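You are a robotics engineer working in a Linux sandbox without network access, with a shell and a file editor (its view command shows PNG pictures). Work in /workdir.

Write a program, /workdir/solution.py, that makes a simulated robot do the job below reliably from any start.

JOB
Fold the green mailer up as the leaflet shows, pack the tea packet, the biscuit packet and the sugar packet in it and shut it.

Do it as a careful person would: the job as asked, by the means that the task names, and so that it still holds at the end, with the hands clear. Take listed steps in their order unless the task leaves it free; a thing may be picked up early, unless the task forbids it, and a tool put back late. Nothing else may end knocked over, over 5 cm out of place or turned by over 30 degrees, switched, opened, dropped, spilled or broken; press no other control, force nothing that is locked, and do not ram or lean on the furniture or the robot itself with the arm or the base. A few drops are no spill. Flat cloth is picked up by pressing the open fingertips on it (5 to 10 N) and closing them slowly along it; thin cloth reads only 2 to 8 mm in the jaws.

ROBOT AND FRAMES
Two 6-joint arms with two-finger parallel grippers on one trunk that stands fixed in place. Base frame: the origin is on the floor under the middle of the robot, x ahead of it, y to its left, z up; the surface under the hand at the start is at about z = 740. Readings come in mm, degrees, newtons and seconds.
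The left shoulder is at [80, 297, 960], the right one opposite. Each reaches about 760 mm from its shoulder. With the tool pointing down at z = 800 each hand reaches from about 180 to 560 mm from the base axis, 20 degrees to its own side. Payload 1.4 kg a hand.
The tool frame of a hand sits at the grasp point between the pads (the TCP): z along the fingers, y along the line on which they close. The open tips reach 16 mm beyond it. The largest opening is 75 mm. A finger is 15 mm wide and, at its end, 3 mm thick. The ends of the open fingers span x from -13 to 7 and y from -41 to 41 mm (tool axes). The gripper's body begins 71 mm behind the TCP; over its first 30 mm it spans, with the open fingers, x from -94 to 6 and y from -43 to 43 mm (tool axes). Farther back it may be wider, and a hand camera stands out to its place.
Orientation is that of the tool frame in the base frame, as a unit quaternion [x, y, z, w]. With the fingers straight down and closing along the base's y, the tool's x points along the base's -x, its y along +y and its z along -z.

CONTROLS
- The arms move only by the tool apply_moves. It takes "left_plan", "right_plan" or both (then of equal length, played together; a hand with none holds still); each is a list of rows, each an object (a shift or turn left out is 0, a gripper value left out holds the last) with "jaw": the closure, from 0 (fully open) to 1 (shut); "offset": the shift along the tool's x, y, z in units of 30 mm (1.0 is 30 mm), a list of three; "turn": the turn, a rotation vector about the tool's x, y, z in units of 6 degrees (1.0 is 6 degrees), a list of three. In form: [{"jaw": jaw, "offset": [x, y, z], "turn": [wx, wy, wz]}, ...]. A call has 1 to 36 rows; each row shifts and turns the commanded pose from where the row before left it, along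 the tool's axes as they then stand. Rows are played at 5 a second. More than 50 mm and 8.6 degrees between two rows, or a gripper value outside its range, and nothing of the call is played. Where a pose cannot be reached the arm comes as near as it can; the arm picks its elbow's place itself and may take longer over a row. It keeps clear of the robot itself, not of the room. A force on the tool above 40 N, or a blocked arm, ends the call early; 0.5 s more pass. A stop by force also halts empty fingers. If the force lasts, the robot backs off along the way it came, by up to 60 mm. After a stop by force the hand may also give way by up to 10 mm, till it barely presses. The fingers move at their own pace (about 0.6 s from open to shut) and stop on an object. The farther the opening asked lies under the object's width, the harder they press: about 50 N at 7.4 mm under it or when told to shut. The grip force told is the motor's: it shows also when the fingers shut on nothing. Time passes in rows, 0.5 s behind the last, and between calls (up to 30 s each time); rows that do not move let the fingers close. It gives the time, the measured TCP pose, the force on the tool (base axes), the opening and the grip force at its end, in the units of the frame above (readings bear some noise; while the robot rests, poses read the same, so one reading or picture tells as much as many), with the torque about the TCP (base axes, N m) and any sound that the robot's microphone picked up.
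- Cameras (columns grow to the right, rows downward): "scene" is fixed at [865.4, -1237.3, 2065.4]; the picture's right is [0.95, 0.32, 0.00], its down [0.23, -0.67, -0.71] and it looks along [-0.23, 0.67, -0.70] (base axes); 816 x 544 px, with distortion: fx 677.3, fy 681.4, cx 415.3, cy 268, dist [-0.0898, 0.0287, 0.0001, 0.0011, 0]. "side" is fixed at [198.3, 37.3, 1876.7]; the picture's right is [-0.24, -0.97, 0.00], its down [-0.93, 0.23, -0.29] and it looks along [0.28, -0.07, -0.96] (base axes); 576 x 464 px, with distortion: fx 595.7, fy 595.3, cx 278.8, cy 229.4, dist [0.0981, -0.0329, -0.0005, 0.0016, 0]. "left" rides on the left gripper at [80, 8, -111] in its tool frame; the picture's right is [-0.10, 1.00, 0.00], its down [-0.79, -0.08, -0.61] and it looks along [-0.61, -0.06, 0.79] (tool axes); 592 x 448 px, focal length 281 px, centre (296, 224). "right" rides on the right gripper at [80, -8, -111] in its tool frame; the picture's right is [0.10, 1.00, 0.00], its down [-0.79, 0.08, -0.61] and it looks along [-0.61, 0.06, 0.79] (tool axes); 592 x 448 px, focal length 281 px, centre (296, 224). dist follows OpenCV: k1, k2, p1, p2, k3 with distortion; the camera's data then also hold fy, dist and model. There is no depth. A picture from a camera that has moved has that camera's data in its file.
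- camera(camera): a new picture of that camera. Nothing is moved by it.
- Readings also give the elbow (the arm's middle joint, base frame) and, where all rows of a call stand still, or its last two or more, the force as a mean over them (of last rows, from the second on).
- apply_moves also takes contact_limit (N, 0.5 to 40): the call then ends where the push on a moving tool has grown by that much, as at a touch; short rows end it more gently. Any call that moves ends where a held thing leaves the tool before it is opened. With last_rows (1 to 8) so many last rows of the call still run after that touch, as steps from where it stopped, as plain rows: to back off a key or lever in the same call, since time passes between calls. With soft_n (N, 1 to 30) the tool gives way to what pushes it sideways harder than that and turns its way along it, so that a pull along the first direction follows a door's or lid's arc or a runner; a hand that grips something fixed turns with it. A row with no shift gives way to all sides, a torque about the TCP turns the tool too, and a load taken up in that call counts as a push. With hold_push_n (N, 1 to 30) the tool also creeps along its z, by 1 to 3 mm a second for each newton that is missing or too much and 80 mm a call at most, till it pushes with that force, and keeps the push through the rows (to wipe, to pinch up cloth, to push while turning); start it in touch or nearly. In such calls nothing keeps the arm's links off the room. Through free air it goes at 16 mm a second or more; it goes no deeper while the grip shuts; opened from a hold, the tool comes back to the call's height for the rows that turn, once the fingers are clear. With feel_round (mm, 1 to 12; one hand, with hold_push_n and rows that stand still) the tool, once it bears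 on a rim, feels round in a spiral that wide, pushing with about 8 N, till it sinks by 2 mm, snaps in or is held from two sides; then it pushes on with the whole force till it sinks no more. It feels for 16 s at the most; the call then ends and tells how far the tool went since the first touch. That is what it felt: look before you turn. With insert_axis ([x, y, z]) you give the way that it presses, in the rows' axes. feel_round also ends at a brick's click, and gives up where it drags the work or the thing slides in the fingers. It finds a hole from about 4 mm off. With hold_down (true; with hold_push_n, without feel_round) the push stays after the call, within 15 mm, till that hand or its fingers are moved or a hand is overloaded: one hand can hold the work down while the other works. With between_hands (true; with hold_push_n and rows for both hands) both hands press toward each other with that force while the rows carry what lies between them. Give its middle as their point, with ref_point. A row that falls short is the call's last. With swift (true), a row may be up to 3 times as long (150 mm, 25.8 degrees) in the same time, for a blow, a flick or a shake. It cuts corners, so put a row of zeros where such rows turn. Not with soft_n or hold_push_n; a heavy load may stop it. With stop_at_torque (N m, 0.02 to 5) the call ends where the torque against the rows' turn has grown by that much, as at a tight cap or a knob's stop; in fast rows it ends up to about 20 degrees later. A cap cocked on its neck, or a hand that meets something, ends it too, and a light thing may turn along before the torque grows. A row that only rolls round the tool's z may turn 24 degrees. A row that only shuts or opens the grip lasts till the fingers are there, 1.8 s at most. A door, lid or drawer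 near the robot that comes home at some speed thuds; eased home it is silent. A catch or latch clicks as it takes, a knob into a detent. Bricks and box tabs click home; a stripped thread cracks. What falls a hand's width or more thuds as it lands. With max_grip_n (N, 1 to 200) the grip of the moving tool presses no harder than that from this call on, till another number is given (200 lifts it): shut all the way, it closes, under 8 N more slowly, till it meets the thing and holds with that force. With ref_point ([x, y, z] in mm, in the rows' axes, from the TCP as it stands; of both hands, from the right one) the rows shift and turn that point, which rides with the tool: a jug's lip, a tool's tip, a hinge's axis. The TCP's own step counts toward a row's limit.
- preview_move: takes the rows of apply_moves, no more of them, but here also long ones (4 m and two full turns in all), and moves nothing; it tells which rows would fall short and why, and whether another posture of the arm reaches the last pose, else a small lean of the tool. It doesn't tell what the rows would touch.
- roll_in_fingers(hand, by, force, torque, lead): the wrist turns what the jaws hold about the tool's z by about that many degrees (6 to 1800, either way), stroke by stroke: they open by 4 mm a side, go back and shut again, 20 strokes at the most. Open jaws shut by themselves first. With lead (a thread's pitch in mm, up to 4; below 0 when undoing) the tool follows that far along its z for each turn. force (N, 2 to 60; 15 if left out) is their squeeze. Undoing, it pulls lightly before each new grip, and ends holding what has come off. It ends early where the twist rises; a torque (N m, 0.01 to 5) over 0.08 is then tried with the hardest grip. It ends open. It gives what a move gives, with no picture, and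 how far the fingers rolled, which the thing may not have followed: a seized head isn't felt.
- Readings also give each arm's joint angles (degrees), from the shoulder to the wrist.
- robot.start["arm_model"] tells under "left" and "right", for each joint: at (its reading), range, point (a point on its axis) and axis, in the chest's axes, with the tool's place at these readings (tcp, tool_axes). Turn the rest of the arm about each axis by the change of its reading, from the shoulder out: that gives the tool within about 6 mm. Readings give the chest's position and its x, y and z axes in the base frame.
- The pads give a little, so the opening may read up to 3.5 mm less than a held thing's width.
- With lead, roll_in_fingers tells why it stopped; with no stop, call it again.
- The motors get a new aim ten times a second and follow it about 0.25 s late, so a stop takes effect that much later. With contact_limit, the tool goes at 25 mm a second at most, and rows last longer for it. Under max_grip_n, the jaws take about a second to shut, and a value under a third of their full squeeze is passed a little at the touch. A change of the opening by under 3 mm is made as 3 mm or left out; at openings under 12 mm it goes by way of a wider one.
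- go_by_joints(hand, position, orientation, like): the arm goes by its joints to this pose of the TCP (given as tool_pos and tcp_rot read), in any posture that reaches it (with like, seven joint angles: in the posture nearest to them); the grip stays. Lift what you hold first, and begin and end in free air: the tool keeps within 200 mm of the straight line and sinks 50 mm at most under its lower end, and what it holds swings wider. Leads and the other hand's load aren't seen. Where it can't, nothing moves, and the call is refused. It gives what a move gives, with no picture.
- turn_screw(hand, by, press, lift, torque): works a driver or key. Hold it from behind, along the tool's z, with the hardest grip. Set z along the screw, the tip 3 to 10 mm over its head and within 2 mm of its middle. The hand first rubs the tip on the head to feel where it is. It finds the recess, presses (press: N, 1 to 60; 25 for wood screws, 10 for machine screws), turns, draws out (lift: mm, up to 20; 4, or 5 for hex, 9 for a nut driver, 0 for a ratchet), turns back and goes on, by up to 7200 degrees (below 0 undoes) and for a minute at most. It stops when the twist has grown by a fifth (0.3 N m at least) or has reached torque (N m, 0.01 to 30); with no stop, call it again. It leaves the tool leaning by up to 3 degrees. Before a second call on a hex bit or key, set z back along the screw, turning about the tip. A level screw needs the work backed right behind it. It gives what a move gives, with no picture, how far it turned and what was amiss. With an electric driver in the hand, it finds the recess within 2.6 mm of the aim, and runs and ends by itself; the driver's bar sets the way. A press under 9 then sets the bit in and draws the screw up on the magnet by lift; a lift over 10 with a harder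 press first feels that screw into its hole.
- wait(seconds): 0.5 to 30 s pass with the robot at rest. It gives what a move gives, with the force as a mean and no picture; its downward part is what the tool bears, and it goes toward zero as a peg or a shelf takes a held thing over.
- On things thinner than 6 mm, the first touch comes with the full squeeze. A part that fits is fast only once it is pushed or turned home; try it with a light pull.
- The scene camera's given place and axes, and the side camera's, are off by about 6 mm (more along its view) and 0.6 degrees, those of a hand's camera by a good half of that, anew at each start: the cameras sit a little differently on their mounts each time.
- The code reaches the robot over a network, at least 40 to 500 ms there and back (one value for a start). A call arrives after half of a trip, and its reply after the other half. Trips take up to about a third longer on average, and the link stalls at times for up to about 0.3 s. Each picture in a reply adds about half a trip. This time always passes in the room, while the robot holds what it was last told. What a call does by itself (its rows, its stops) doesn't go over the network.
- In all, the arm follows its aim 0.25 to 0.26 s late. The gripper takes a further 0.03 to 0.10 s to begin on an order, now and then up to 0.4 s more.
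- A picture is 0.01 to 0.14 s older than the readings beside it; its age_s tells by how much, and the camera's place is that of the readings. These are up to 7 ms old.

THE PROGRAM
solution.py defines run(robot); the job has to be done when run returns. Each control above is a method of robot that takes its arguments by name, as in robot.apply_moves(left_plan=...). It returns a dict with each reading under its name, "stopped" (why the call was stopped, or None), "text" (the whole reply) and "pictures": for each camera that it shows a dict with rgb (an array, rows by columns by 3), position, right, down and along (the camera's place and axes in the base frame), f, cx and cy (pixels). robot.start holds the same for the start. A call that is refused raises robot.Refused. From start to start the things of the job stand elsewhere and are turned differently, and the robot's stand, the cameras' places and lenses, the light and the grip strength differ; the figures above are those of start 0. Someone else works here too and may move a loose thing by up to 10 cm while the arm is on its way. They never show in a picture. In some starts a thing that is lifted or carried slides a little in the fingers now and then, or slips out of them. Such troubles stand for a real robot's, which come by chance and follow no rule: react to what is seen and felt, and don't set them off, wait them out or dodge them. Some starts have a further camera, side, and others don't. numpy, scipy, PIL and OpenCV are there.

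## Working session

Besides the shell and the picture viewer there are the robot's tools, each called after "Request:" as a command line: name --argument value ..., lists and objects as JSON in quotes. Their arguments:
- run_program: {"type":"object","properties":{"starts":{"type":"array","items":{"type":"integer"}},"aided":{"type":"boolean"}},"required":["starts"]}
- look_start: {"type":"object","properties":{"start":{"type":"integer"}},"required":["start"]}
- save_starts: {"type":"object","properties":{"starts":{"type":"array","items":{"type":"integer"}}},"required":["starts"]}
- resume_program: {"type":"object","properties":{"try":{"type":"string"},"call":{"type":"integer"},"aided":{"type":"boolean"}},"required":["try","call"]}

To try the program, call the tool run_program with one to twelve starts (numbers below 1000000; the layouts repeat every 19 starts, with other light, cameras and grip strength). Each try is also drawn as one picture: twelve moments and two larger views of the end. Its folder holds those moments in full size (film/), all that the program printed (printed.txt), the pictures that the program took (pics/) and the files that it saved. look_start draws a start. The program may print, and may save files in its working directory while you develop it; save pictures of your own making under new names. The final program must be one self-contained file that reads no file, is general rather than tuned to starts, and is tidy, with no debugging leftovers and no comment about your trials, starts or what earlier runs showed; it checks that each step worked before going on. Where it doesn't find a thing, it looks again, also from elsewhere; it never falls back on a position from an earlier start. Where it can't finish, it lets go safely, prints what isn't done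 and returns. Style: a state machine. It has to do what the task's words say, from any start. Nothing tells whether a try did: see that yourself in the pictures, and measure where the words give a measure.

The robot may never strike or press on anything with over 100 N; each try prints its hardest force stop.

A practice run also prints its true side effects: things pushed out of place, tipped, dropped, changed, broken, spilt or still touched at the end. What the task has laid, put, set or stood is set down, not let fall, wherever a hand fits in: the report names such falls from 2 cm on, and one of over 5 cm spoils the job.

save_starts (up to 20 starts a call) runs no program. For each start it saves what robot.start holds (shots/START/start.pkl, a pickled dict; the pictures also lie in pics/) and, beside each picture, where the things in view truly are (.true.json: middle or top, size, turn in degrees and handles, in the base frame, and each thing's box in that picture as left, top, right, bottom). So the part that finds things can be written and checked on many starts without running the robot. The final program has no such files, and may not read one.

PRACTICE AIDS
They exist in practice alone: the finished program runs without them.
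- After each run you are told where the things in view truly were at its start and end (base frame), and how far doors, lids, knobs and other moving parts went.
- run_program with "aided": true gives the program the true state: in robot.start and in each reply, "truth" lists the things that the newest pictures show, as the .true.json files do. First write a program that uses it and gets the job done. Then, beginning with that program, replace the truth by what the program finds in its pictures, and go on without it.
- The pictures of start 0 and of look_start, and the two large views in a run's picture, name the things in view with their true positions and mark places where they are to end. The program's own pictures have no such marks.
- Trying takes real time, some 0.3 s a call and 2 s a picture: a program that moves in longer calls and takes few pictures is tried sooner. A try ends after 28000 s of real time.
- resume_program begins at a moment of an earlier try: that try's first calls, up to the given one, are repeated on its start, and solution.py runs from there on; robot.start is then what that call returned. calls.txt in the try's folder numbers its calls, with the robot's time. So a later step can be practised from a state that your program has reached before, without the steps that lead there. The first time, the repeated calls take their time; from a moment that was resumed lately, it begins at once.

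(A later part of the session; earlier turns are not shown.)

```bash
cd /workdir; cat src/d_packets.py; cat src/f_machine.py
```

```text
# ---------------------------------------------------------------- handling packets

GRASP_TILT = 27
Grasp = namedtuple('Grasp', 'hand yaw tilt lean room merit')


def leaning(tilt, back):
    """Tool axes that close along X, with the hand leaning back toward the robot and out to its own side."""
    return rx(back) @ tool(tilt, 0, -90)


def ease(hand, aims):
    """The least room that these aims leave: degrees to a joint's limit, or mm to the table or the robot's trunk."""
    centres, radii = np.vstack([aim.p + BODY_BALLS[:, :3] @ aim.R.T for aim in aims]), np.tile(BODY_BALLS[:, 3], len(aims))
    gaps = np.minimum(centres[:, 2] - TABLE, from_trunk(centres))
    return min(min(inverse(hand, aim.p, aim.R)[1] for aim in aims), (gaps - radii).min() - 8)


def grasp_at(name, centre, yaw, tilt, lean):
    """The aim that straddles a packet across its width."""
    axes, opening = rz(yaw) @ rx(lean) @ ry(tilt) @ np.diag([1.0, -1, -1]), min(75, PACKETS[name][1] + 22)
    tip = np.array([*centre[:2], centre[2] - PACKETS[name][2] / 2 + 2 + clearance(axes, opening)])
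    return Aim(tip - axes @ TIP, axes, opening, NONE)


def grasp_room(hand, aim):
    return ease(hand, [aim, raised(aim, 28), drawn_back(raised(aim, 10), 85)])


def grasps(name, packet, tilts=(GRASP_TILT,), leans=(0,)):
    """The grasps that are within easy reach, the easiest first."""
    options = []
    for hand in HANDS:
        for style in corners((packet.yaw, packet.yaw + 180), tilts, leans):
            room = grasp_room(hand, grasp_at(name, packet.centre, *style))
            merit = min(room, 15) - 0.1 * abs(style[1]) - 0.6 * abs(style[2]) + 0.02 * SIDE[hand] * packet.centre[1]
            if room > 3:
                options.append(Grasp(hand, *style, room, merit))
    return sorted(options, key=lambda grasp: -grasp.merit)


def note_packets(job, views, names):
    """Notes where these packets lie on the table, each from the nearest camera that shows it."""
    for name in names:
        job.packets.pop(name, None)
        found = [(norm(packet.centre - view.eye) * (1 + packet.misfit), packet) for view in views
                 for packet in [find_packet(view, name)] if packet]
        if found:
            job.packets[name] = min(found, key=lambda pair: pair[0])[1]


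def seek_packets(job, names):
    """Looks over the table for these packets, from one place after another."""
    for pose in SURVEY + CALIBRATION[:1]:
        note_packets(job, job.views_from(pose), names)
        names = [name for name in names if name not in job.packets]
        if not names:
            return
    note_packets(job, [job.view(camera) for camera in job.robot.start['pictures'] if camera not in HANDS], names)
    if any(name not in job.packets for name in names):
        raise GiveUp(f'cannot find the {names[0]} packet')


def pick(job, name, grasp):
    """Takes a packet after a look from just above it. Gives its grasp, or None if the packet was not there."""
    hand, known = grasp.hand, job.packets[name]
    above = drawn_back(raised(grasp_at(name, known.centre, *grasp[1:4]), 10), 85)
    job.fly({hand: above, OTHER[hand]: ROOM.aim(OTHER[hand], *REST)}, hold=2)
    note_packets(job, [job.view(hand)], [name])
    packet = job.packets.get(name)
    if not packet or norm(packet.centre - known.centre) > 20 or abs(wrap(packet.yaw - known.yaw, 180)) > 12:
        return None
    del job.packets[name]
    grasp = grasp._replace(yaw=grasp.yaw + wrap(packet.yaw - grasp.yaw, 180))
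    aim = grasp_at(name, packet.centre, *grasp[1:4])
    job.go(hand, [drawn_back(raised(aim, 25), 10), raised(aim, 25)])
    job.settle(hand)
    job.go(hand, aim, step=10, hold=1)
    if job.miss(hand)[2] < 8 and abs(job.grip(hand, 0, 20) - PACKETS[name][1]) < 6:
        return grasp
    job.grip(hand, 75)
    job.rise(hand, 50)
    return None


def hook(job, name, spot):
    """Draws a packet that is too far away for a grasp toward a spot, with the shut fingertips behind it."""
    packet = job.packets.pop(name)
    hand = L if packet.centre[1] > 0 else R
    pull = spot - packet.centre
    way = pull / norm(pull)
    behind = packet.centre - way * (28 - ((packet_corners(name, NONE, packet.yaw)) @ way).min())
    out = behind - shoulder(hand)
    options = []
    for tilt, roll in corners((15, 30, 42), (0, -45, 45, -90, 90), (0,))[:, :2]:
        axes = tool(tilt, np.degrees(np.arctan2(-out[1], -out[0])), roll)
        start = Aim(np.array([*behind[:2], TABLE + 5 + clearance(axes)]) - axes @ TIP, axes, 0, NONE)
        aims = [raised(start, 60), start, start._replace(p=start.p + way * min(norm(pull) + 25, 130))]
        options.append((min(ease(hand, aims), 10) - 0.05 * tilt, aims))
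    above, start, end = max(options, key=lambda option: option[0])[1]
    job.fly({hand: above})
    job.go(hand, [start, end], step=12)
    job.go(hand, [end._replace(p=end.p - 15 * way), raised(end._replace(p=end.p - 15 * way), 60)])


def parked(name, packet):
    """Whether a packet lies out of the way of the folding, and can be taken for packing."""
    x, y = packet.centre[:2]
    return (y > 425 or y < -385) and x > 300 and any(grasp.room > 6 for grasp in grasps(name, packet))


def parking_spots(job, name):
    """The freest spots beside the working area, each with its merit."""
    here = job.packets[name].centre
    others = [packet.centre[:2] for other, packet in job.packets.items() if other != name]
    mailer = Shape(job.box, job.tracker.angles)
    spots = corners(range(390, 520, 30), (450, 490, 530) if here[1] > 0 else (-410, -450), (here[2],))

    def merit(spot):
        gap = min([mailer.distance(spot[None])[0] + 30] + [norm((spot[:2] - other) * [0.85, 1]) for other in others])
        return min(gap, 100) - 0.03 * norm(spot - here) - 0.05 * abs(spot[1])

    return sorted(((merit(spot), spot) for spot in spots), key=lambda pair: -pair[0])[:4]


def park(job, name):
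    """Carries a packet low over the table to a free spot, and lays it about lengthwise away from the robot."""
    packet, spots, options = job.packets[name], parking_spots(job, name), []
    for grasp in grasps(name, packet, range(-40, 41, 10), (0, -8, 8))[:24]:
        start = raised(grasp_at(name, packet.centre, *grasp[1:4]), 26)
        for merit, spot in spots:
            for yaw in (0, 180, 30, -30, 150, 210, 60, -60, 120, 240):
                end = grasp_at(name, spot, yaw, grasp.tilt, grasp.lean)
                if grasp_room(grasp.hand, end) > 4 and ease(grasp.hand, between(start, raised(end, 26), 999, 30)) > 4:
                    options.append((merit + 0.3 * grasp.merit - 0.1 * abs(wrap(yaw, 180)), grasp, end))
    if not options:
        return hook(job, name, spots[0][1])
    grasp, end = max(options, key=lambda option: option[0])[1:]
    if not pick(job, name, grasp):
        return None
    hand, held = grasp.hand, end._replace(w=0)
    job.go(hand, [raised(job.goal(hand), 26), raised(held, 26), raised(held, 10), held], step=30, turn=8, again=0)
    job.grip(hand, end.w)
    job.go(hand, [raised(end, 25), drawn_back(raised(end, 10), 85)], step=40, hold=2)
    return note_packets(job, [job.view(hand)], [name])


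def pack(job, name, grasp):
    """Lays a packet on the middle of the floor, or on the packets that are there."""
    if not pick(job, name, grasp):
        return
    hand = grasp.hand
    box, level = job.box, CARD + sum(PACKETS[other][2] for other in job.packed)
    attitude, opening = leaning(0, GRASP_TILT), PACKETS[name][1] + 10

    def at(x, y, z, opening=0):
        return box.aim(hand, (x, y, z + 2 + clearance(attitude)), attitude, opening)

    job.move({hand: [raised(job.goal(hand), 20), at(300, 0, 30), at(190, -10, 92), at(60, -5, 92), at(0, 3, 90)]},
             step=30, turn=8, again=0)
    job.settle(hand)
    job.view(hand)
    job.move({hand: [at(0, 3, level + 12), at(0, 3, level - 1)]}, step=9, hold=1, again=0)
    job.grip(hand, opening)
    job.go(hand, [at(0, 0, 100, opening), at(0, -25, 140, opening)], step=30, hold=2)
    job.view(hand)
    job.packed.append(name)


# ---------------------------------------------------------------- the states
# Each state checks what the last look showed, does one step if that is still needed, and names the next state.

TURNING_POINT = np.array([440, 60, TABLE])
PRYING_PLACE, BUILDING_PLACE = on_table(415, 50, -47), on_table(400, 10, -90)


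def survey(job):
    job.attempt('find the flat mailer', 3)
    views = [view for pose in SURVEY for view in job.views_from(pose)]
    if not job.tracker.find_blank(views):
        return survey
    job.tracker.refine(views, (30, 22, 16, 12, 8, 6, 4, 3), {})
    if job.tracker.confirmed < 0.6:
        return survey
    job.calibrate(views)
    note_packets(job, views, PACKETS)
    return clear_table


def clear_table(job):
    """Parks the packets beside the working area, the outermost first."""
    lost = [name for name in PACKETS if name not in job.packets]
    if lost:
        seek_packets(job, lost)
    astray = [name for name, packet in job.packets.items() if not parked(name, packet)]
    if not astray:
        job.expect()
        return place_blank
    name = max(astray, key=lambda name: abs(job.packets[name].centre[1]))
    job.attempt(f'put the {name} packet aside', 6)
    park(job, name)
    return clear_table


def place_blank(job):
    """Brings the blank to where the hands can best get under its front, turning it clear of the leaflet."""
    middle, turn = job.box.to_room([0, 40, 0]), wrap(PRYING_PLACE.yaw - job.box.yaw)
    target = PRYING_PLACE.to_room([0, 40, 0])
    if norm(target - middle) < 12 and abs(turn) < 6:
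        return calibrate
    job.attempt('move the blank into place', 12)
    job.expect()
    if abs(turn) > 60:
        target = TURNING_POINT
    if norm(target - middle) > 80:
        target, turn = middle + (target - middle) * min(1, 150 / norm(target - middle)), 0
    drag_blank(job, target, np.clip(turn, -60, 60))
    return place_blank


def calibrate(job):
    job.calibrate([view for pose in CALIBRATION for view in job.views_from(pose)])
    return back_wall


def ear_as_handle(job):
    """Whether the right front ear stands up; if it does not, pries it up."""
    if job.angle('right front ear') > 17:
        return True
    job.attempt('lift a corner of the blank', 6)
    job.expect({'right front ear': 30}, either('right front ear', 0, 80))
    pry_ear(job)
    return False


def back_wall(job):
    back = job.angle('back')
    if back > 80:
        return front_wall
    if back > 35:
        job.attempt('stand the back wall up', 3)
        job.expect({'back': 86}, either('back', 30, 110), either('lid', -30, 30))
        bend_back_wall(job)
    elif ear_as_handle(job):
        job.attempt('break the back crease', 3)
        job.expect({'back': 52}, either('back', 0, 90), either('right front ear', 0, 60), either('front', 0, 40))
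        break_back_crease(job)
    return back_wall


def front_wall(job):
    front = job.angle('front')
    if front > 80:
        return square_up
    ears = [either(f'{hand} front ear', -48, 60) for hand in HANDS]
    if front > 22:
        job.attempt('stand the front wall up', 3)
        job.expect({'front': 87, 'left front ear': -20, 'right front ear': -20}, either('front', 20, 110), *ears)
        bend_front_wall(job)
    elif ear_as_handle(job):
        job.attempt('break the front crease', 3)
        job.expect({'front': 35}, either('front', 0, 80), ears[1])
        break_front_crease(job)
    return front_wall


def out_of_place(job, shift, turn):
    """Whether the mailer stands too far from its building place; if so, slides it there."""
    if norm(job.box.origin - BUILDING_PLACE.origin) < shift and abs(wrap(job.box.yaw - BUILDING_PLACE.yaw)) < turn:
        return False
    job.attempt('slide the mailer into place', 8)
    job.expect(None, either('back', 60, 100), either('front', 60, 100))
    slide_box(job, BUILDING_PLACE)
    return True


def square_up(job):
    return square_up if out_of_place(job, 10, 5) else ears


def ears(job):
    for hand in (R, L):
        starts = {wall: job.angle(f'{hand} {wall} ear') for wall in ('front', 'back')}
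        todo = [wall for wall, angle in starts.items() if angle < 62]
        if todo and not out_of_place(job, 16, 8):
            job.attempt(f'fold the {hand} ears in', 3)
            job.expect({f'{hand} {wall} ear': 80 for wall in todo}, either('back', 60, 100), either('front', 60, 100),
                       *[either(f'{hand} {wall} ear', -40, 130) for wall in starts])
            job.fly({hand: job.box.aim(hand, (170, -80, 130), EAR_ATTITUDES['front'][0, 1:])})
            press(job, OTHER[hand], (20, 20), rx(17) @ tool(20, 0, 0), 20, above=90)
            for wall in todo:
                bend_ear(job, hand, wall, starts[wall])
        if todo:
            return ears
    return side_walls


def side_choices(hand):
    bends = [(10, 0.5), (40, 0.8), (70, 0.8), (100, 0.8), (100, 0.5), (140, 0.6), (180, 0.5)]
    return [side_angles(hand, outer, *bend) for outer in range(0, 97, 6) for bend in bends if outer > 30 or bend[0] < 50]


def side_built(job, hand):
    return job.angle(f'{hand} outer') > 83 and job.angle(f'{hand} rim') + job.angle(f'{hand} inner') > 165


def side_walls(job):
    for hand in (L, R):
        if side_built(job, hand):
            continue
        if out_of_place(job, 20, 8):
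            return side_walls
        first, outer = not side_built(job, OTHER[hand]), job.angle(f'{hand} outer')
        if outer < 28:
            job.attempt(f'raise the {hand} side wall', 3)
            job.expect(side_angles(hand, 50, 12), side_choices(hand), either('back', 60, 100))
            raise_side(job, hand, first)
        elif first and job.angle('back') < 84 and job.tries.get('right the back wall', 0) < 2:
            job.attempt('right the back wall', 2)
            job.expect(None, either('back', 60, 100))
            right_back_wall(job, OTHER[hand])
        else:
            job.attempt(f'lock the {hand} side wall', 3)
            job.expect({**side_angles(hand, 90, 180), f'{hand} front ear': 89, f'{hand} back ear': 89},
                       side_choices(hand), either('back', 60, 100))
            roll_side(job, hand, first, outer)
        return side_walls
    return fill_box


def fill_box(job):
    todo = [name for name in PACKETS if name not in job.packed]
    if not todo:
        job.expect()
        return wings
    job.attempt(f'pack the {todo[0]} packet', 6)
    if todo[0] not in job.packets:
        seek_packets(job, todo[:1])
    ways = grasps(todo[0], job.packets[todo[0]])
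    if ways:
        pack(job, todo[0], ways[0])
    else:
        park(job, todo[0])
    return fill_box


def wings(job):
    for hand in (R, L):
        start = job.angle(f'{hand} wing')
        if start > 88:
            continue
        if not out_of_place(job, 14, 6):
            job.attempt(f'fold the {hand} wing in', 3)
            job.expect({f'{hand} wing': 95}, either('lid', -24, 30), either(f'{hand} wing', -10, 130))
            bend_wing(job, hand, start)
        return wings
    return tuck


def tuck(job):
    start = job.angle('tuck')
    if start > 42:
        return lid
    if not out_of_place(job, 14, 6):
        job.attempt('fold the tuck', 3)
        job.expect({'tuck': 52}, either('lid', -24, 30), either('tuck', 0, 110))
        bend_tuck(job, start)
    return tuck


def lid(job):
    if job.angle('lid') + job.angle('back') > 175:
        return None
    job.attempt('shut the lid', 3)
    start = job.angle('tuck'), job.angle('lid') + job.angle('back') - 90.5
    job.expect({'lid': 90, 'tuck': 88, 'back': 90}, [{'lid': a, 'tuck': b} for a in range(-4, 97, 5) for b in (55, 70, 88)])
    shut_lid(job, *start)
    return lid


def back_off(job):
    """Takes the force off, opens the fingers a little and draws both hands out along the fingers."""
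    job.regain(HANDS)
    job.move({hand: job.goal(hand)._replace(w=min(75, job.arm[hand].w + 25)) for hand in HANDS}, hold=3)
    job.move({hand: drawn_back(job.goal(hand), 60) for hand in HANDS})


def advance(job, state):
    """Runs one state and the look that it asks for. Gives the next state."""
    try:
        if job.choices is not None:
            job.look()
        return state(job)
    except (Halt, job.robot.Refused) as reason:
        print(f'{state.__name__}: {reason}')
        job.attempt('go on without stops', 12)
        back_off(job)
        return state


def run(robot):
    job, state = Job(robot), survey
    try:
        while state:
            state = advance(job, state)
    except (GiveUp, Halt, robot.Refused) as reason:
        print(f'Not done: {reason}. The job stopped at the state {state.__name__}.')
```

```bash
cd /workdir; cat src/e_folding.py
```

```text
# ---------------------------------------------------------------- folding

def on(panel, xyz, angles):
    """A point of a panel and the panel's axes, in the mailer's frame."""
    frame = fold(angles)[panel]
    return frame.to_room(xyz), frame.axes


def against(box, hand, panel, xy, angles, attitude, force, opening=0, finger=0, gap=0):
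    """The aim at which the fingers push on a panel's outer face."""
    point, axes = on(panel, (*xy, 0), angles)
    inward = axes[:, 2]
    point = point - inward * (clearance(attitude, opening, finger, inward) + gap)
    return box.aim(hand, point, attitude, opening, force * inward, finger)


def in_room(box, hand, *attitude):
    """An attitude that is given for a mailer standing square to the robot, in this mailer's frame."""
    return rz(SIDE[hand] * (box.yaw + 90)) @ tool(*attitude)


def press(job, hand, xy, attitude, force, above=40, nearer=0):
    """Holds the card down with the shut fingertips, which come from above and from nearer to the front."""
    def at(height, push=0, nearer=0):
        return job.box.aim(hand, (xy[0], xy[1] - nearer, CARD + clearance(attitude) + height), attitude, 0, -push * UP)

    job.fly({hand: at(above, 0, nearer)})
    job.go(hand, [at(20, 0, nearer)] * (above > 40) + [at(6), at(-2)], step=15)
    job.go(hand, at(0, force))


def touched(job, hand, finger=0):
    """Where a fingertip is, in the mailer's frame."""
    arm = job.arm[hand]
    return job.box.tip_of(hand, arm.here(arm.goal.force), finger)


def drag_blank(job, middle, turn, force=10):
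    """Slides and turns the flat blank under the fingertips of both hands."""
    start = job.box.to_room([0, 40, 0])

    def at(hand, share, z, push=0):
        spin = turn * (share - 0.5)
        return Frame(start + (middle - start) * share, ROOM.axes).aim(
            hand, (105 * cs(spin), -105 * SIDE[hand] * sn(spin), z + 2), (30, -50, -45), 0, -push * UP)

    def stroke(hand):
        aims = [at(hand, share, CARD, force) for share in np.linspace(0, 1, 9)]
        return aims[:1] + [b._replace(force=b.force + 0.6 * force * (b.p - a.p) / max(norm(b.p - a.p), 1.2))
                           for a, b in zip(aims, aims[1:])]

    job.fly({hand: at(hand, 0, 60) for hand in HANDS})
    job.move({hand: [at(hand, 0, 10), at(hand, 0, 1)] for hand in HANDS}, step=12)
    job.move({hand: stroke(hand) for hand in HANDS}, step=12, hold=1)
    for hand in HANDS:
        job.settle(hand, 6)
    job.tracker.box = Frame(middle - rz(job.box.yaw + turn) @ [0, 40, 0], rz(job.box.yaw + turn))


def pry_ear(job, radius=54, push=14):
    """Lifts the right front ear by pushing on its cut edge, so that a finger can get under the blank."""
    box, attitude, opening, y = job.box, (10, 0, -90), 40, -92
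    holder, z = in_room(box, L, 20, -20, -20), clearance(attitude, opening, -1)

    def at(x, z, force=NONE):
        return box.aim(R, (x, y, z), attitude, opening, force, -1)

    job.fly({L: box.aim(L, (55, y, 60), holder), R: at(154, 60)})
    press(job, L, (55, y), holder, 22)
    job.go(R, [at(154, 30), at(154, z + 6), at(154, z - 3)], step=12)
    job.go(R, at(154, z, -3 * UP))
    z, hold = touched(job, R, -1)[2], job.goal(L)
    job.go(R, at(144, z, (-2, 0, -3)), step=5)
    job.move({R: at(144, z, (-push, 0, -3)), L: hold._replace(force=hold.force + box.axes @ [0.4 * push, 0, 0])})
    x = touched(job, R, -1)[0]
    job.go(R, [at(x - radius * (1 - cs(a)), z + radius * sn(a), (-push * cs(a) - sn(a), 0, cs(a) - push * sn(a)))
               for a in range(3, 71, 5)], step=5)
    job.move({R: [raised(job.goal(R), 0), at(x + 5, radius + 20)], L: hold})


FORK, FORK_OPENING = (62, -70, -90), 60


def fork_under_ear(job, x):
    """Slides the right hand's lower finger under the raised ear and on under the front wall."""
    def at(x, y, z, force=NONE):
        return job.box.aim(R, (x, y, z), FORK, FORK_OPENING, force, -1)

    z = clearance(FORK, FORK_OPENING, -1)
    job.fly({R: at(140, -140, 60)})
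    job.go(R, at(140, -138, z + 8), step=35)
    job.go(R, at(140, -136, z - 3, -2 * UP), step=6)
    z = touched(job, R, -1)[2] + 2
    job.go(R, at(140, -136, z))
    job.go(R, at(128, -116, z), step=6)
    job.go(R, at(x, -118, z + 1, (-3, 0, 0)), step=8)


def break_back_crease(job):
    """Swings the floor up about the back crease while the back wall is held down, then sets the floor down again."""
    box = job.box

    def swung(point, angle):
        return rx(-angle) @ (np.array(point) - [0, 59, 1.5]) + [0, 59, 1.5]

    def lift(angle, force, y=-100, x=100):
        inward = rx(-angle)[:, 2]
        point = swung((x, y, 0), angle) - inward * clearance(FORK, FORK_OPENING, -1, inward)
        return box.aim(R, point, FORK, FORK_OPENING, force * inward, -1)

    def straddle(angle, opening, y):
        attitude = np.array(FORK) + min(angle / 55, 1) * np.array([-17, -5, 0])
        point = swung((70, y, 1.5), angle)
        return box.aim(R, (*point[:2], max(point[2], clearance(attitude, opening) + 8)), attitude, opening)

    press(job, L, (30, 104), (50, 45, -60), 15)
    fork_under_ear(job, 100)
    job.go(R, [lift(5, 1, -116), lift(15, 2, -108), lift(25, 2.5)] +
           [lift(angle, 2.7) for angle in (40, 55, 70, 85, 100, 110, 117)], step=14)
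    job.wait(8)
    job.go(R, [lift(105, 1)] + [lift(angle, 0) for angle in (90, 75, 60, 48)], step=15)
    job.go(R, [lift(48, 0, x=70), straddle(56, 60, -95)], step=12)
    job.go(R, straddle(56, 25, -95), hold=2)
    job.go(L, [raised(job.goal(L), 0), box.aim(L, (120, 130, 50), (50, 40, -60)),
               box.aim(L, (230, 130, 100), (45, 20, -70))])
    job.go(R, [straddle(angle, 25, -100) for angle in (45, 30, 15, 5)], step=12)
    job.go(R, [straddle(5, 25, -145), box.aim(R, (75, -145, 65), (48, -75, -90), 25)])


def bend_back_wall(job):
    """Bends the back wall far over the floor, so that it springs back to about upright."""
    box, holder, start = job.box, (55, -85, -90), job.angle('back') - 8
    pusher = in_room(box, L, 58, 1, -138)

    def at(angle, force, x=55):
        attitude = in_room(box, L, np.interp(angle, (90, 150), (58, 48)), 1, -138)
        aim = against(box, L, 'lid', (x, 143), {'back': angle, 'lid': min(0, (142 - angle) * 1.8)}, attitude, 0)
        return aim._replace(force=box.axes @ rx(angle)[:, 2] * force)

    job.fly({R: box.aim(R, (20, -70, 70), holder), L: box.aim(L, (195, 150, 80), in_room(box, L, 55, -8, -125))})
    press(job, R, (0, -31), holder, 13, above=25)
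    job.go(L, [box.aim(L, (130, 142, 66), pusher), at(start - 3, 0, 75), at(start, 0)], step=15)
    for angles in ((55, 70, 85, 100, 115), (130, 140), (150, 158), (164, 170)):
        job.go(L, [at(angle, np.interp(angle, (45, 130, 142, 170), (0, 5.5, 6, 10))) for angle in angles if angle > start],
               step=10)
    job.wait(15)
    job.go(L, [at(*way) for way in ((155, 6), (140, 3.5), (120, 1.5), (100, 0), (80, 0))], step=15)
    job.go(L, [box.aim(L, (175, 115, 95), pusher), box.aim(L, (225, 50, 110), (35, 0, -60))])


def break_front_crease(job):
    box = job.box

    def at(angle, force, x=90, y=-111, attitude=FORK):
        return against(box, R, 'front', (x, y), {'front': angle}, attitude, force, FORK_OPENING, -1)

    press(job, L, (15, 0), (25, -10, 10), 19)
    fork_under_ear(job, 92)
    job.go(R, [at(a, min(5, a / 4), y=min(-111, a / 4 - 118)) for a in (10, 20, 30, 45, 60, 75, 88)], step=10)
    job.go(R, [at(angle, 0) for angle in (70, 50, 30)] + [at(25, 0, y=-160)], step=15)


def bend_front_wall(job):
    """Bends the front wall far over the floor, so that it springs back to about upright."""
    box, attitude, start = job.box, (55, -75, -90), job.angle('front') - 6

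    def at(angle, force=None, y=-119):
        force = np.clip((angle - 38) / 10.5, 0, 7.5) + max(0, angle - 146) / 5 if force is None else force
        return against(box, R, 'front', (15, y), {'front': angle}, attitude, force)

    outside = against(box, R, 'front', (30, -150), {'front': min(start, 28)}, attitude, 0)
    job.fly({R: raised(outside, 70)})
    press(job, L, (15, 24), (35, -12, 0), 14, nearer=22)
    job.go(R, [outside, at(start, 0)], step=15)
    job.sweep(R, [[at(angle) for angle in angles if angle > start]
                  for angles in ((32, 45, 60, 75, 90), (105, 120), (132, 146), (152,)) if angles[-1] > start])
    job.wait(25)
    job.sweep(R, [[at(*way) for way in ((130, 3), (110, 1), (90, 0), (72, 0))]], step=15)


def on_front_wall(job, hand, x, height, tilt):
    """Gives a function for aims at which the fingers straddle the front wall."""
    def at(box=job.box, opening=0, lift=0, down=0, angle=job.angle('front')):
        point = on('front', (x, -59 - height, 1.5), {'front': angle})[0]
        return box.aim(hand, point + lift * UP, tool(tilt, 0, 0), opening, -down * UP)

    return at


def take_wall(job, hand, at, force, opening=40):
    """Straddles a wall from above and grips it."""
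    job.fly({hand: at(opening=opening, lift=75)})
    job.settle(hand, 3)
    job.go(hand, at(opening=opening), step=15, hold=1)
    if job.miss(hand)[2] > 12 or job.grip(hand, 0, force) < 1:
        raise Halt('the fingers missed the wall')


def let_go(job, hand, opening=34):
    job.go(hand, raised(job.goal(hand), 0))
    job.grip(hand, opening)
    job.rise(hand, 95)


def slide_box(job, place):
    """Slides the mailer by its front wall."""
    box, at = job.box, on_front_wall(job, R, 35, 47, 0)
    job.make_room(R)
    take_wall(job, R, at, 20, 44)
    turn = wrap(place.yaw - box.yaw)
    job.go(R, [at(Frame(box.origin + (place.origin - box.origin) * share, rz(turn * share) @ box.axes))
               for share in np.linspace(0, 1, 7)[1:]], step=10, turn=4, hold=2)
    job.tracker.box = place
    let_go(job, R, 30)


EAR_ATTITUDES = {'front': np.array([(0, 45, -45, -120), (30, 45, -30, -120), (60, 45, -15, -120)]),
                 'back': np.array([(0, 48, -12, -85), (30, 50, -12, -90), (60, 55, -15, -90), (90, 60, -30, -90),
                                   (120, 65, -30, -90)])}


def look_up(table, key):
    return np.array([np.interp(key, table[:, 0], column) for column in table.T[1:]])


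def bend_ear(job, hand, wall, start, top=135):
    """Bends an ear well past square with the shut fingertips, while the other hand holds the floor down."""
    box, table, along = job.box, EAR_ATTITUDES[wall], -1 if wall == 'front' else 1

    def at(angle, force, gap=0, x=131):
        angles = {wall: np.interp(angle, (10, 75), (job.angle(wall), 93)), f'right {wall} ear': angle}
        aim = against(box, hand, f'right {wall} ear', (x, 81 * along), angles, look_up(table, angle), force, gap=gap)
        return aim._replace(force=aim.force - force * np.interp(angle, (70, 130), (0, 0.9)) * UP)

    outside = at(min(start, 40), 0, 10, 165)
    job.fly({hand: outside})
    job.settle(hand, 3)
    job.go(hand, at(min(start, 40), 0, 10))
    job.settle(hand)
    job.sweep(hand, [[at(angle, 0.3 + angle / 42) for angle in angles if angle >= min(start, 40)]
                     for angles in ((0, 15, 30, 45), (60, 75, 90), (105, 120, top))], step=10)
    job.wait(5)
    job.sweep(hand, [[at(120, 1.5), at(105, 0.5), at(85, 0), at(65, 0), at(65, 0, 20)]], step=15)
    job.go(hand, box.aim(hand, (165, 25 * along, 95), look_up(table, 70)), step=30)
    job.tracker.angles[f'{hand} {wall} ear'] = 80


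# Outer wall's angle, bend of rim and inner wall together, hand's tilt, opening, push, and distance from the rim.
SIDE_WAY = np.array([(20, 8, 55, 0, 1, 45), (28, 12, 55, 30, 1.2, 45), (38, 15, 55, 64, 1.2, 45),
                     (52, 18, 52, 64, 1.2, 45), (66, 22, 45, 64, 1.5, 45), (80, 28, 38, 64, 2, 45),
                     (90, 40, 30, 64, 3.2, 45), (90, 52, 25, 64, 3, 45), (90, 68, 20, 64, 3, 38),
                     (90, 85, 16, 64, 3, 32), (90, 105, 14, 64, 3, 35), (90, 120, 10, 64, 3, 40),
                     (90, 135, 5, 64, 3, 47), (90, 150, 0, 56, 3, 52)])


def side_angles(hand, outer, bend, rim_share=0.5):
    return {f'{hand} outer': outer, f'{hand} rim': bend * rim_share, f'{hand} inner': bend * (1 - rim_share)}


def side_aim(box, hand, outer, bend, tilt, opening, push, distance, gap=0):
    """The aim at which the upper finger pushes the inner wall up, over and down into the box."""
    aim = against(box, hand, 'right inner', (173 + distance, 6), side_angles(R, outer, bend),
                  leaning(tilt, np.interp(outer, (20, 60), (18, 34))), push, opening, 1, gap)
    if bend <= 60:
        return aim._replace(force=aim.force - 0.4 * push * UP)
    force = -np.interp(bend, (60, 105, 135, 178), (2.5, 2, 3, 4)), 0, -np.interp(bend, (60, 90, 135, 178), (2, 4, 4.5, 3))
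    return aim._replace(force=box.aim(hand, NONE, (0, 0, 0), force=force).force)


def hold_for_side(job, holder, first):
    """Grips the front wall, or the holder's own side wall once that is built. Gives the function for its aims."""
    def on_side(box=job.box, opening=0, lift=0, down=0, angle=None):
        return box.aim(holder, (90, -5, 42 + lift), leaning(0, 22), opening, -down * UP)

    at = on_front_wall(job, holder, 45, 42, 36) if first else on_side
    take_wall(job, holder, at, 40, 44 if first else 40)
    return at


def raise_side(job, hand, first):
    """Tips the mailer, gets the fingers under the flat side wall and bends that up against the ears."""
    box, holder, attitude = job.box, OTHER[hand], leaning(55, 18)
    job.fly({hand: box.aim(hand, (285, 6, 90), attitude)})
    hold = hold_for_side(job, holder, first)

    def tipped(share):
        flip = -SIDE[holder]
        turn, corner = rx(-5 * share * first) @ ry(flip * (10 if first else 12) * share), np.array([93 * flip, 59, 0])
        return hold(Frame(box.to_room(corner - turn @ corner), box.axes @ turn), angle=89)

    job.go(holder, [tipped(0), tipped(0.5), tipped(1)], step=10, turn=3)
    job.go(hand, [box.aim(hand, (x, 6, z), attitude) for x, z in ((280, 28), (255, 25), (212, 25))], step=15)
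    job.go(holder, [tipped(0.5), tipped(0), hold(down=16 if first else 8, angle=89)], step=10, turn=3)
    rising = [side_aim(box, hand, *way) for way in SIDE_WAY[:6]]
    job.sweep(hand, [rising[:3], rising[3:]], step=7)
    job.sweep(hand, [[side_aim(box, hand, 90, 28, 34, 64, 2.5, 45)]])
    job.wait(5)
    job.sweep(hand, [[raised(aim, 0) for aim in rising[:1:-1]] + [side_aim(box, hand, 38, 15, 55, 64, 0, 90, 10)]])
    let_go(job, holder, 36)


def right_back_wall(job, hand, force=10):
    """Brings the back wall upright by pressing on its ear and drawing that forward."""
    box = job.box

    def at(y, z, force=NONE):
        return box.aim(hand, (72, y, z), (60, -5, -8), 60, force)

    job.fly({hand: at(2, 100)})
    job.go(hand, at(8, 86), step=12)
    job.settle(hand)
    job.go(hand, [at(8, 70), at(8, 70, -force * UP)], step=8)
    job.go(hand, at(-5, 68, (0, -2, -force)), step=3, hold=2)
    job.go(hand, [at(-5, 69), at(-5, 92)])


def roll_side(job, hand, first, outer):
    """Rolls the inner wall over the ears and down, and squeezes and presses it till its tabs click."""
    box, holder = job.box, OTHER[hand]
    ways = SIDE_WAY[2:][SIDE_WAY[2:, 0] >= min(outer - 12, 80)]
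    job.fly({hand: side_aim(box, hand, 38, 15, 55, 64, 0, 110, -30)})
    hold = hold_for_side(job, holder, first)
    job.go(holder, hold(down=16 if first else 8, angle=88))
    job.go(hand, [side_aim(box, hand, 38, 15, 55, 64, 0, 90, 15), side_aim(box, hand, *ways[0, :4], 0, 45, 15)], step=20)
    aims = [side_aim(box, hand, *way) for way in ways]
    job.sweep(hand, [aims[:-8], aims[-8:-6]], step=7)
    job.sweep(hand, [aims[-6:-4], aims[-4:-2], aims[-2:]], step=7, share=0.5)
    job.go(hand, [box.aim(hand, (90, 8, z), leaning(0, 34), opening, (-2, 0, -4)) for z, opening in ((28, 44), (25, 30))],
           step=4, hold=2)
    job.go(holder, raised(job.goal(holder), 0))
    job.grip(holder, 36)
    job.clicks = 0
    job.grip(hand, 0, 30)
    job.rise(holder, 95)
    job.make_room(hand)
    seat_side(job, hand)


def seat_side(job, hand):
    """With the fingers loosely round a side wall, presses on its rim with the palm."""
    def at(force, y=0):
        return job.box.aim(hand, (90, 8 + y, 21), leaning(0, 34), 0, (0, 0.1 * force, -force))

    job.grip(hand, 0, 4)
    for force in (22, 28, 31, 33, 33, 35):
        job.go(hand, [at(force), at(force, 2), at(force, -2), at(force)], hold=2)
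        if job.clicks >= 2 and force >= 28:
            break
    job.grip(hand, 30)
    job.go(hand, at(0)._replace(w=30))
    job.rise(hand, 95)


# The wing's angle, the hand's tilt, the opening and the push.
WING_WAY = ((0, 58, 0, 0.5), (10, 58, 0, 2), (24, 58, 0, 3.6), (42, 60, 0, 3.4), (60, 62, 0, 3), (77, 64, 40, 2.8),
            (93, 66, 68, 2.6), (108, 68, 68, 2.6), (124, 70, 62, 2.4), (138, 70, 48, 2))


def bend_wing(job, hand, start, top=162):
    """Pushes a wing round, then pinches it against the lid, so that it springs back to just past square."""
    box, holder, lid, back = job.box, OTHER[hand], job.angle('lid'), job.angle('back')

    def at(angle, tilt, opening, push, gap=0, x=None):
        angles = {'back': np.interp(angle, (0, 10), (back, 90.5)), 'right wing': angle,
                  'lid': np.interp(angle, (0, 24, 45, 60, 95, 140), (lid, max(9, lid + 7), 8, 6, 2, -2))}
        xy = x or np.interp(angle, (24, 60), (134, 129)), np.interp(angle, (24, 60), (189, 196))
        return against(box, hand, 'right wing', xy, angles, (tilt, 0, 0), push, opening, 1, gap)

    def pinch(x, angle):
        gap = (82 - x) * sn(angle) / -cs(angle)
        return box.aim(hand, on('lid', (x, 196, 1.5 + gap / 2), {'back': 90, 'lid': -2})[0], (70, 0, 0), 3 + gap)

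    job.fly({hand: box.aim(hand, (200, 70, 170), (50, 0, 0))})
    hold = on_front_wall(job, holder, 40, 50, 38)
    take_wall(job, holder, hold, 50, 32)
    job.go(holder, hold(down=14))
    job.go(hand, [at(0, 58, 0, 0, 14, 175), at(0, 58, 0, 0, 14)])
    job.settle(hand, 3)
    job.sweep(hand, [[at(*way) for way in WING_WAY[i:j]] for i, j in ((0, 3), (3, 4), (4, 5), (5, 7), (7, 10))], step=9)
    job.go(hand, [pinch(44, 142), pinch(41, 150), pinch(40, top)], step=3, hold=3)
    job.wait(3)
    job.go(hand, [pinch(41, 148), at(135, 70, 52, 0.8), at(120, 70, 66, 0.3), at(100, 68, 68, 0), at(85, 66, 68, 0),
                  at(85, 66, 68, 0, 50)], step=12)
    let_go(job, holder, 32)


def bend_tuck(job, start, top=94):
    """Grips the tuck from the side and turns it about its crease."""
    box, lid, back, tilt = job.box, job.angle('lid'), job.angle('back'), 60

    def at(angle, lid, opening=0, distance=38, out=0, push=0, shear=0):
        angles = {'back': back, 'lid': lid, 'tuck': angle}
        point = on('tuck', (50 + out * sn(tilt), 246.5 + distance + out * cs(tilt), 1.5), angles)[0]
        return box.aim(R, point, rx(max(5, back + lid + angle - 90)) @ tool(tilt, 0, 0), opening,
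                       rx(back + lid) @ [0, -push, -shear])

    job.make_room(R)
    job.fly({R: at(start, lid, 50, 20, 55)})
    job.settle(R, 3)
    job.go(R, at(start, lid, 50), step=15, hold=1)
    job.go(R, at(start, lid + 4, 20))
    if job.grip(R, 0, 40) < 1:
        raise Halt('the fingers missed the tuck')
    job.go(R, [at(angle, np.interp(angle, (0, 24, 50, 94), (lid + 5, 10, 4, -9)), push=5,
                  shear=np.interp(angle, (0, 24, 88), (0, 0.5, 0.8)))
               for angle in (3, 9, 16, 24, 36, 48, 60, 72, 83, top) if angle > start], step=10, turn=4)
    job.wait(20)
    job.go(R, [at(*angles, push=2) for angles in ((80, -5), (66, -3), (54, -2))])
    job.grip(R, 30)
    job.go(R, at(54, -2, 30, out=60), step=20)


def shut_lid(job, tuck, lid, x=10):
    """Folds the tuck in with one finger, lowers the lid with the other till the tuck has entered, and presses it shut."""
    box, back = job.box, 90.5

    def on_tuck(lid, angle, lean, opening, force, gap=0):
        attitude = rx(lean) @ tool(np.interp(angle, (55, 100), (54, 45)), 0, 0)
        aim = against(box, R, 'tuck', (x, 292.5), {'back': back, 'lid': lid, 'tuck': angle}, attitude, 0, opening, 1, gap)
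        return aim._replace(force=-force * UP)

    def on_lid(lid, opening=None, lean=None, push=None):
        angles = {'back': back, 'lid': lid, 'tuck': 111}
        point, axes = on('lid', (x, 214.5, 0), angles)
        span = point - on('tuck', (x, 292.5, 0), angles)[0]
        attitude = (rx(lean or np.degrees(np.arctan2(span[2], span[1]))) @ tool(np.interp(lid, (8, 40), (45, 38)), 0, 0))
        opening = opening or norm(span) + 2
        force = axes @ [0, -np.interp(lid, (25, 45, 65), (4.5, 2.5, 1)), np.interp(lid, (8, 22, 35), (0.5, 2, 1.3))]
        return box.aim(R, point - axes[:, 2] * clearance(attitude, opening, -1, axes[:, 2]), attitude, opening,
                       force if push is None else -push * UP, -1)

    job.make_room(R)
    above = on_tuck(lid, tuck, 8, 72, 0, 20)
    job.fly({R: above._replace(p=above.p + box.axes @ [110, 0, 0])})
    job.go(R, above, step=30, max_grip_n=10)
    job.settle(R, 3)
    job.go(R, on_tuck(lid, tuck, 8, 72, 0))
    job.go(R, [on_tuck(lid + 5, tuck + 4, 6, 72, 1), on_tuck(lid + 10, tuck + 12, 3, 72, 2)], step=6)
    job.go(R, [on_tuck(lid + 12, 76, 0, 72, 2.6), on_tuck(lid + 10, 88, -4, 66, 3)], step=6)
    job.go(R, on_tuck(lid + 8, 100, -8, 57, 3.2), step=6)
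    job.go(R, on_lid(lid + 8), step=5, hold=2)
    for angles in ((16, 24), (32, 40), (48, 56), (65,)):
        job.go(R, [on_lid(angle) for angle in angles], step=7, turn=4)
    job.go(R, [on_lid(67, 50, 32, 1.5), on_lid(70, 60, 15, 2)], step=6)
    job.go(R, [on_lid(angle, 70, 12, push) for angle, push in ((76, 2), (83, 3), (90, 4), (90, 10))], step=6)
    job.wait(30)
    job.rise(R, 150)
```

```bash
cd /workdir; cat dev/har.py; cat dev/sol.sh dev/show.sh dev/ed.py dev/vw.py
```

```text
import sys,re,glob,pickle,inspect,copy,time,traceback,numpy as np
sys.path.insert(0,'/workdir/dev')
import prog as P
from prog import *
np.set_printoptions(precision=1,suppress=True,linewidth=220)
NAMES={'front wall':'front','back wall':'back','lid':'lid','front ear':'front ear','back ear':'back ear','outer wall':'outer','inner wall':'inner','wall top':'rim','lid wing':'wing'}
def short(n): return ''.join(w[0] for w in n.split()[:-1]).upper()+n.split()[-1][:4]
class Proxy:
    def __init__(s,robot):
        s.robot=robot; s.start=robot.start; s.Refused=robot.Refused; s.n=0; s.ang={}; s.when={}; s.box=None; s.pk={}; s.shown={}; s.t=0; s.last=robot.start; s.take(robot.start)
    def take(s,r):
        s.t=r.get('t',s.t)
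        for t in r.get('truth') or []:
            if t['name']=='green mailer': s.box=(*t['centre'],t['yaw'],t['tilt'])
            elif t['name'].endswith('packet') and 'centre' in t: s.pk[t['name'].split()[0]]=(*t['centre'],t['yaw'],t['tilt'])
            elif 'now' in t:
                w=t['name'].split()[2:]; side=w[0]+' ' if w[0] in HANDS else ''; n=side+NAMES.get(' '.join(w[1:] if side else w),'tuck')
                s.ang[n]=t['now']; s.when[n]=s.n
    def __getattr__(s,name):
        def call(**k):
            s.n+=1; r=getattr(s.robot,name)(**k); s.take(r)
            if name!='camera':
                s.last=r
                extra=[l for l in r['text'].split('\n') if l.strip() and not re.match(r'(stops so far|t:|left_|right_|chest|left joints|right joints|truth)',l)]
                if extra: print(f'    ! {s.n}',' | '.join(extra)[:220])
            return r
        return call
    def changes(s):
        out=[]
        for k,v in s.ang.items():
            if abs(v-s.shown.get(k,0))>1.5: out.append(f'{short(k)}={v:.0f}'); s.shown[k]=v
        for k,v in [('box',s.box)]+list(s.pk.items()):
            if v and np.abs(wrap(np.array(v)-s.shown.get(k,0))).max()>1.5: out.append(f'{k}({",".join(f"{x:.0f}" for x in v)})'); s.shown[k]=np.array(v)
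        return ' '.join(out)
def where():
    f=[f for f in inspect.stack(0)[2:8] if f.filename.endswith('prog.py') and f.function not in('go','advance','move','sweep','fly')]
    return '<'.join(f'{x.function}:{x.lineno}' for x in f[:2])
class HJob(Job):
    cheat=False; film=()
    def move(s,ways,*a,**k):
        try: super().move(ways,*a,**k)
        finally: s.log(ways)
    def log(s,hands,tag=''):
        r=s.robot; w=where(); txt=''
        for h in hands:
            a=s.arm[h]; fl=[-SIDE[h],1,1]; bx=s.box if s.tracker.box else ROOM
            txt+=f' {h[0]} at{np.round(bx.tip_of(h,a.here(a.goal.force))).astype(int)} e{np.round(s.miss(h)@bx.axes*fl).astype(int)} F{np.round(np.array(r.last[h+"_force"])@bx.axes*fl).astype(int)} w{a.w:.0f}'
        print(f'   {r.n} {w}{tag}',re.sub(r'\[ +','[',re.sub(' +',' ',txt)),'|',r.changes())
        if any(f in w for f in s.film): r.camera(camera='scene')
    def wait(s,t):
        super().wait(t); c=s.robot.changes()
        if c or t>1: print(f'   {s.robot.n} wait {t} w{s.arm[L].w:.0f},{s.arm[R].w:.0f} |',c)
    def view(s,cam):
        v=super().view(cam); r=s.robot
        pickle.dump(dict(pic=v.picture,cam=cam,w=s.arm[cam].w if cam in HANDS else 0,ang=dict(r.ang),box=r.box,pk=dict(r.pk),errors=s.tracker.errors,goal=s.goal(cam) if cam in HANDS else 0,where=where()),open(f'v{r.n:04d}.pkl','wb')); v.n=r.n
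        return v
    def look(s,*a,**k):
        r=s.robot; s.tracker.angles.update(s.expected); prior=copy.deepcopy(s.tracker); choices=s.choices; t0=time.process_time(); n0=r.n
        try: return super().look(*a,**k)
        finally:
            pickle.dump(dict(prior=prior,choices=choices,post=s.tracker,first=n0,last=r.n,ang=dict(r.ang),when=dict(r.when),box=r.box),open(f'look{r.n:04d}.pkl','wb'))
            s.compare(f'LOOK {time.process_time()-t0:.1f}s')
            if s.cheat: s.tracker.angles.update({k:v for k,v in r.ang.items() if r.when[k]>=r.n-1})
    def compare(s,tag):
        r=s.robot; t=s.tracker
        if not r.box: return print(' ',tag,r.n,f'conf {t.confirmed:.2f}',s.box.origin[:2],round(s.box.yaw),' '.join(f'{short(k)}={v:.0f}' for k,v in t.angles.items() if abs(v)>6))
        print(' ',tag,r.n,f'conf {t.confirmed:.2f} box',r.box,'err',s.box.origin[:2]-r.box[:2],f'{wrap(s.box.yaw-r.box[3]):.1f} |',
              ' '.join(f'{short(k)}{"" if r.when.get(k,-9)>=r.n-1 else "?"}={r.ang.get(k,0):.0f}'+(f'({v-r.ang.get(k,0):+.0f})' if abs(v-r.ang.get(k,0))>2.5 else '') for k,v in t.angles.items() if abs(v)>6 or abs(r.ang.get(k,0))>6))
    def calibrate(s,views):
        super().calibrate(views); s.compare('CAL'); print('   errors',s.tracker.errors[0],s.tracker.errors[1])
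_note=P.note_packets
def note(job,views,names):
    _note(job,views,names); pk=job.robot.pk
    print('   packets',' '.join(n+(f'{job.packets[n].centre[:2]}'+(f' err{job.packets[n].centre[:2]-pk[n][:2]} {wrap(job.packets[n].yaw-pk[n][3],180):.0f}' if n in pk else '') if n in job.packets else ' LOST') for n in names))
P.note_packets=note
def run(robot,stop=None,resume=None,cheat=False,film=(),steps=999,first=None,prep=None):
    sys.stdout=open('log.txt','w',buffering=1); r=Proxy(robot); job=HJob(r); state=survey; job.cheat=cheat; job.film=film
    if resume:
        d=pickle.load(open(glob.glob(f'/workdir/runs/{resume[0]}_*/s{resume[1]:04d}.pkl')[0],'rb'))
        job.__dict__.update(d['job']); r.__dict__.update(d['proxy']); state=getattr(P,first or d['state'])
    if prep: prep(job)
    try:
        while state and steps:
            if job.choices is not None and (state.__name__==stop or steps==1 and 0): job.look()
            pickle.dump(dict(job={k:v for k,v in job.__dict__.items() if k not in('robot','cheat','film')},state=state.__name__,proxy={k:r.__dict__[k] for k in('n','ang','when','box','pk','shown')}),open(f's{r.n:04d}.pkl','wb'))
            print(f'STATE {state.__name__} call {r.n} t {r.t:.0f} clock {time.strftime("%H:%M:%S")}')
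            if state.__name__==stop: break
            state=advance(job,state); steps-=1
        if not steps and job.choices is not None: job.look()
    except (GiveUp,Halt,robot.Refused) as e: print('GIVEUP',state.__name__,repr(e))
    except Exception: traceback.print_exc(file=sys.stdout)
    print('END',r.n,f't {r.t:.0f}',time.strftime("%H:%M:%S"),job.tries)
#!/bin/bash
python3 /workdir/dev/build.py
printf "import sys; sys.path.insert(0,'/workdir/dev')\nimport har\ndef run(robot): har.run(robot,$1)\n" > /workdir/solution.py
#!/bin/bash
# show.sh N : summary lines of the newest N runs
for d in $(ls -d /workdir/runs/* | tail -${1:-1}); do echo "== $d"; grep -E "${G:-^[A-Za-z]|^  (LOOK|CAL)|^    !|packets}" $d/log.txt | cut -c1-${W:-230}; done
A,B,C,D,E,F=[f'/workdir/src/{x}.py' for x in ('a_base','b_vision','c_motion','d_packets','e_folding','f_machine')]
def sub(f,a,b,n=1):
    t=open(f).read(); assert t.count(a)>=1,(f,a)
    if n==1: assert t.count(a)==1,(f,a,t.count(a))
    open(f,'w').write(t.replace(a,b))
def func(f,name,new):
    "replace a whole top-level function or method"
    import re
    t=open(f).read(); m=re.search(r'^( *)def '+name+r'\(',t,re.M); assert m,name
    ind=len(m.group(1)); lines=t[m.start():].split('\n'); k=1
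    while k<len(lines) and (not lines[k].strip() or len(lines[k])-len(lines[k].lstrip())>ind): k+=1
    while not lines[k-1].strip(): k-=1
    open(f,'w').write(t[:m.start()]+new.strip('\n')+'\n'+'\n'.join(lines[k:]))
import sys,glob,pickle,copy,numpy as np
sys.path.insert(0,'/workdir/dev')
import build; open('/workdir/dev/prog.py','w').write(build.text())
import prog as P
from prog import *
np.set_printoptions(precision=1,suppress=True,linewidth=220)
def rd(run,start): return glob.glob(f'/workdir/runs/{run:03d}_start{start}')[0]
def load(d,a=0,b=9999):
    out=[]
    for f in sorted(glob.glob(d+'/v*.pkl')):
        n=int(f[-8:-4])
        if a<=n<=b:
            x=pickle.load(open(f,'rb')); v=View(x['pic'],x['cam'],x['w']) if x['cam'] in HANDS else View(x['pic']); v.meta=x; v.n=n; out.append(v)
    return out
def draw(v,shape,scale=1):
    im=cv2.resize(np.ascontiguousarray(v.picture['rgb']),None,fx=scale,fy=scale,interpolation=cv2.INTER_CUBIC); e=shape.edges(v)
    for p,c in zip(e.pixel,e.clear): cv2.circle(im,tuple(np.round((p+.5)*scale-.5).astype(int).tolist()),1,(255,0,0) if c else (0,80,255),-1)
    return im
def sheet(ims,cols=2,out='/workdir/tmp/a.png'):
    h,w=ims[0].shape[:2]; W=np.zeros((h*((len(ims)+cols-1)//cols),w*cols,3),np.uint8)
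    for i,im in enumerate(ims): W[i//cols*h:i//cols*h+h,i%cols*w:i%cols*w+w]=im
    cv2.imwrite(out,W[...,::-1])
```

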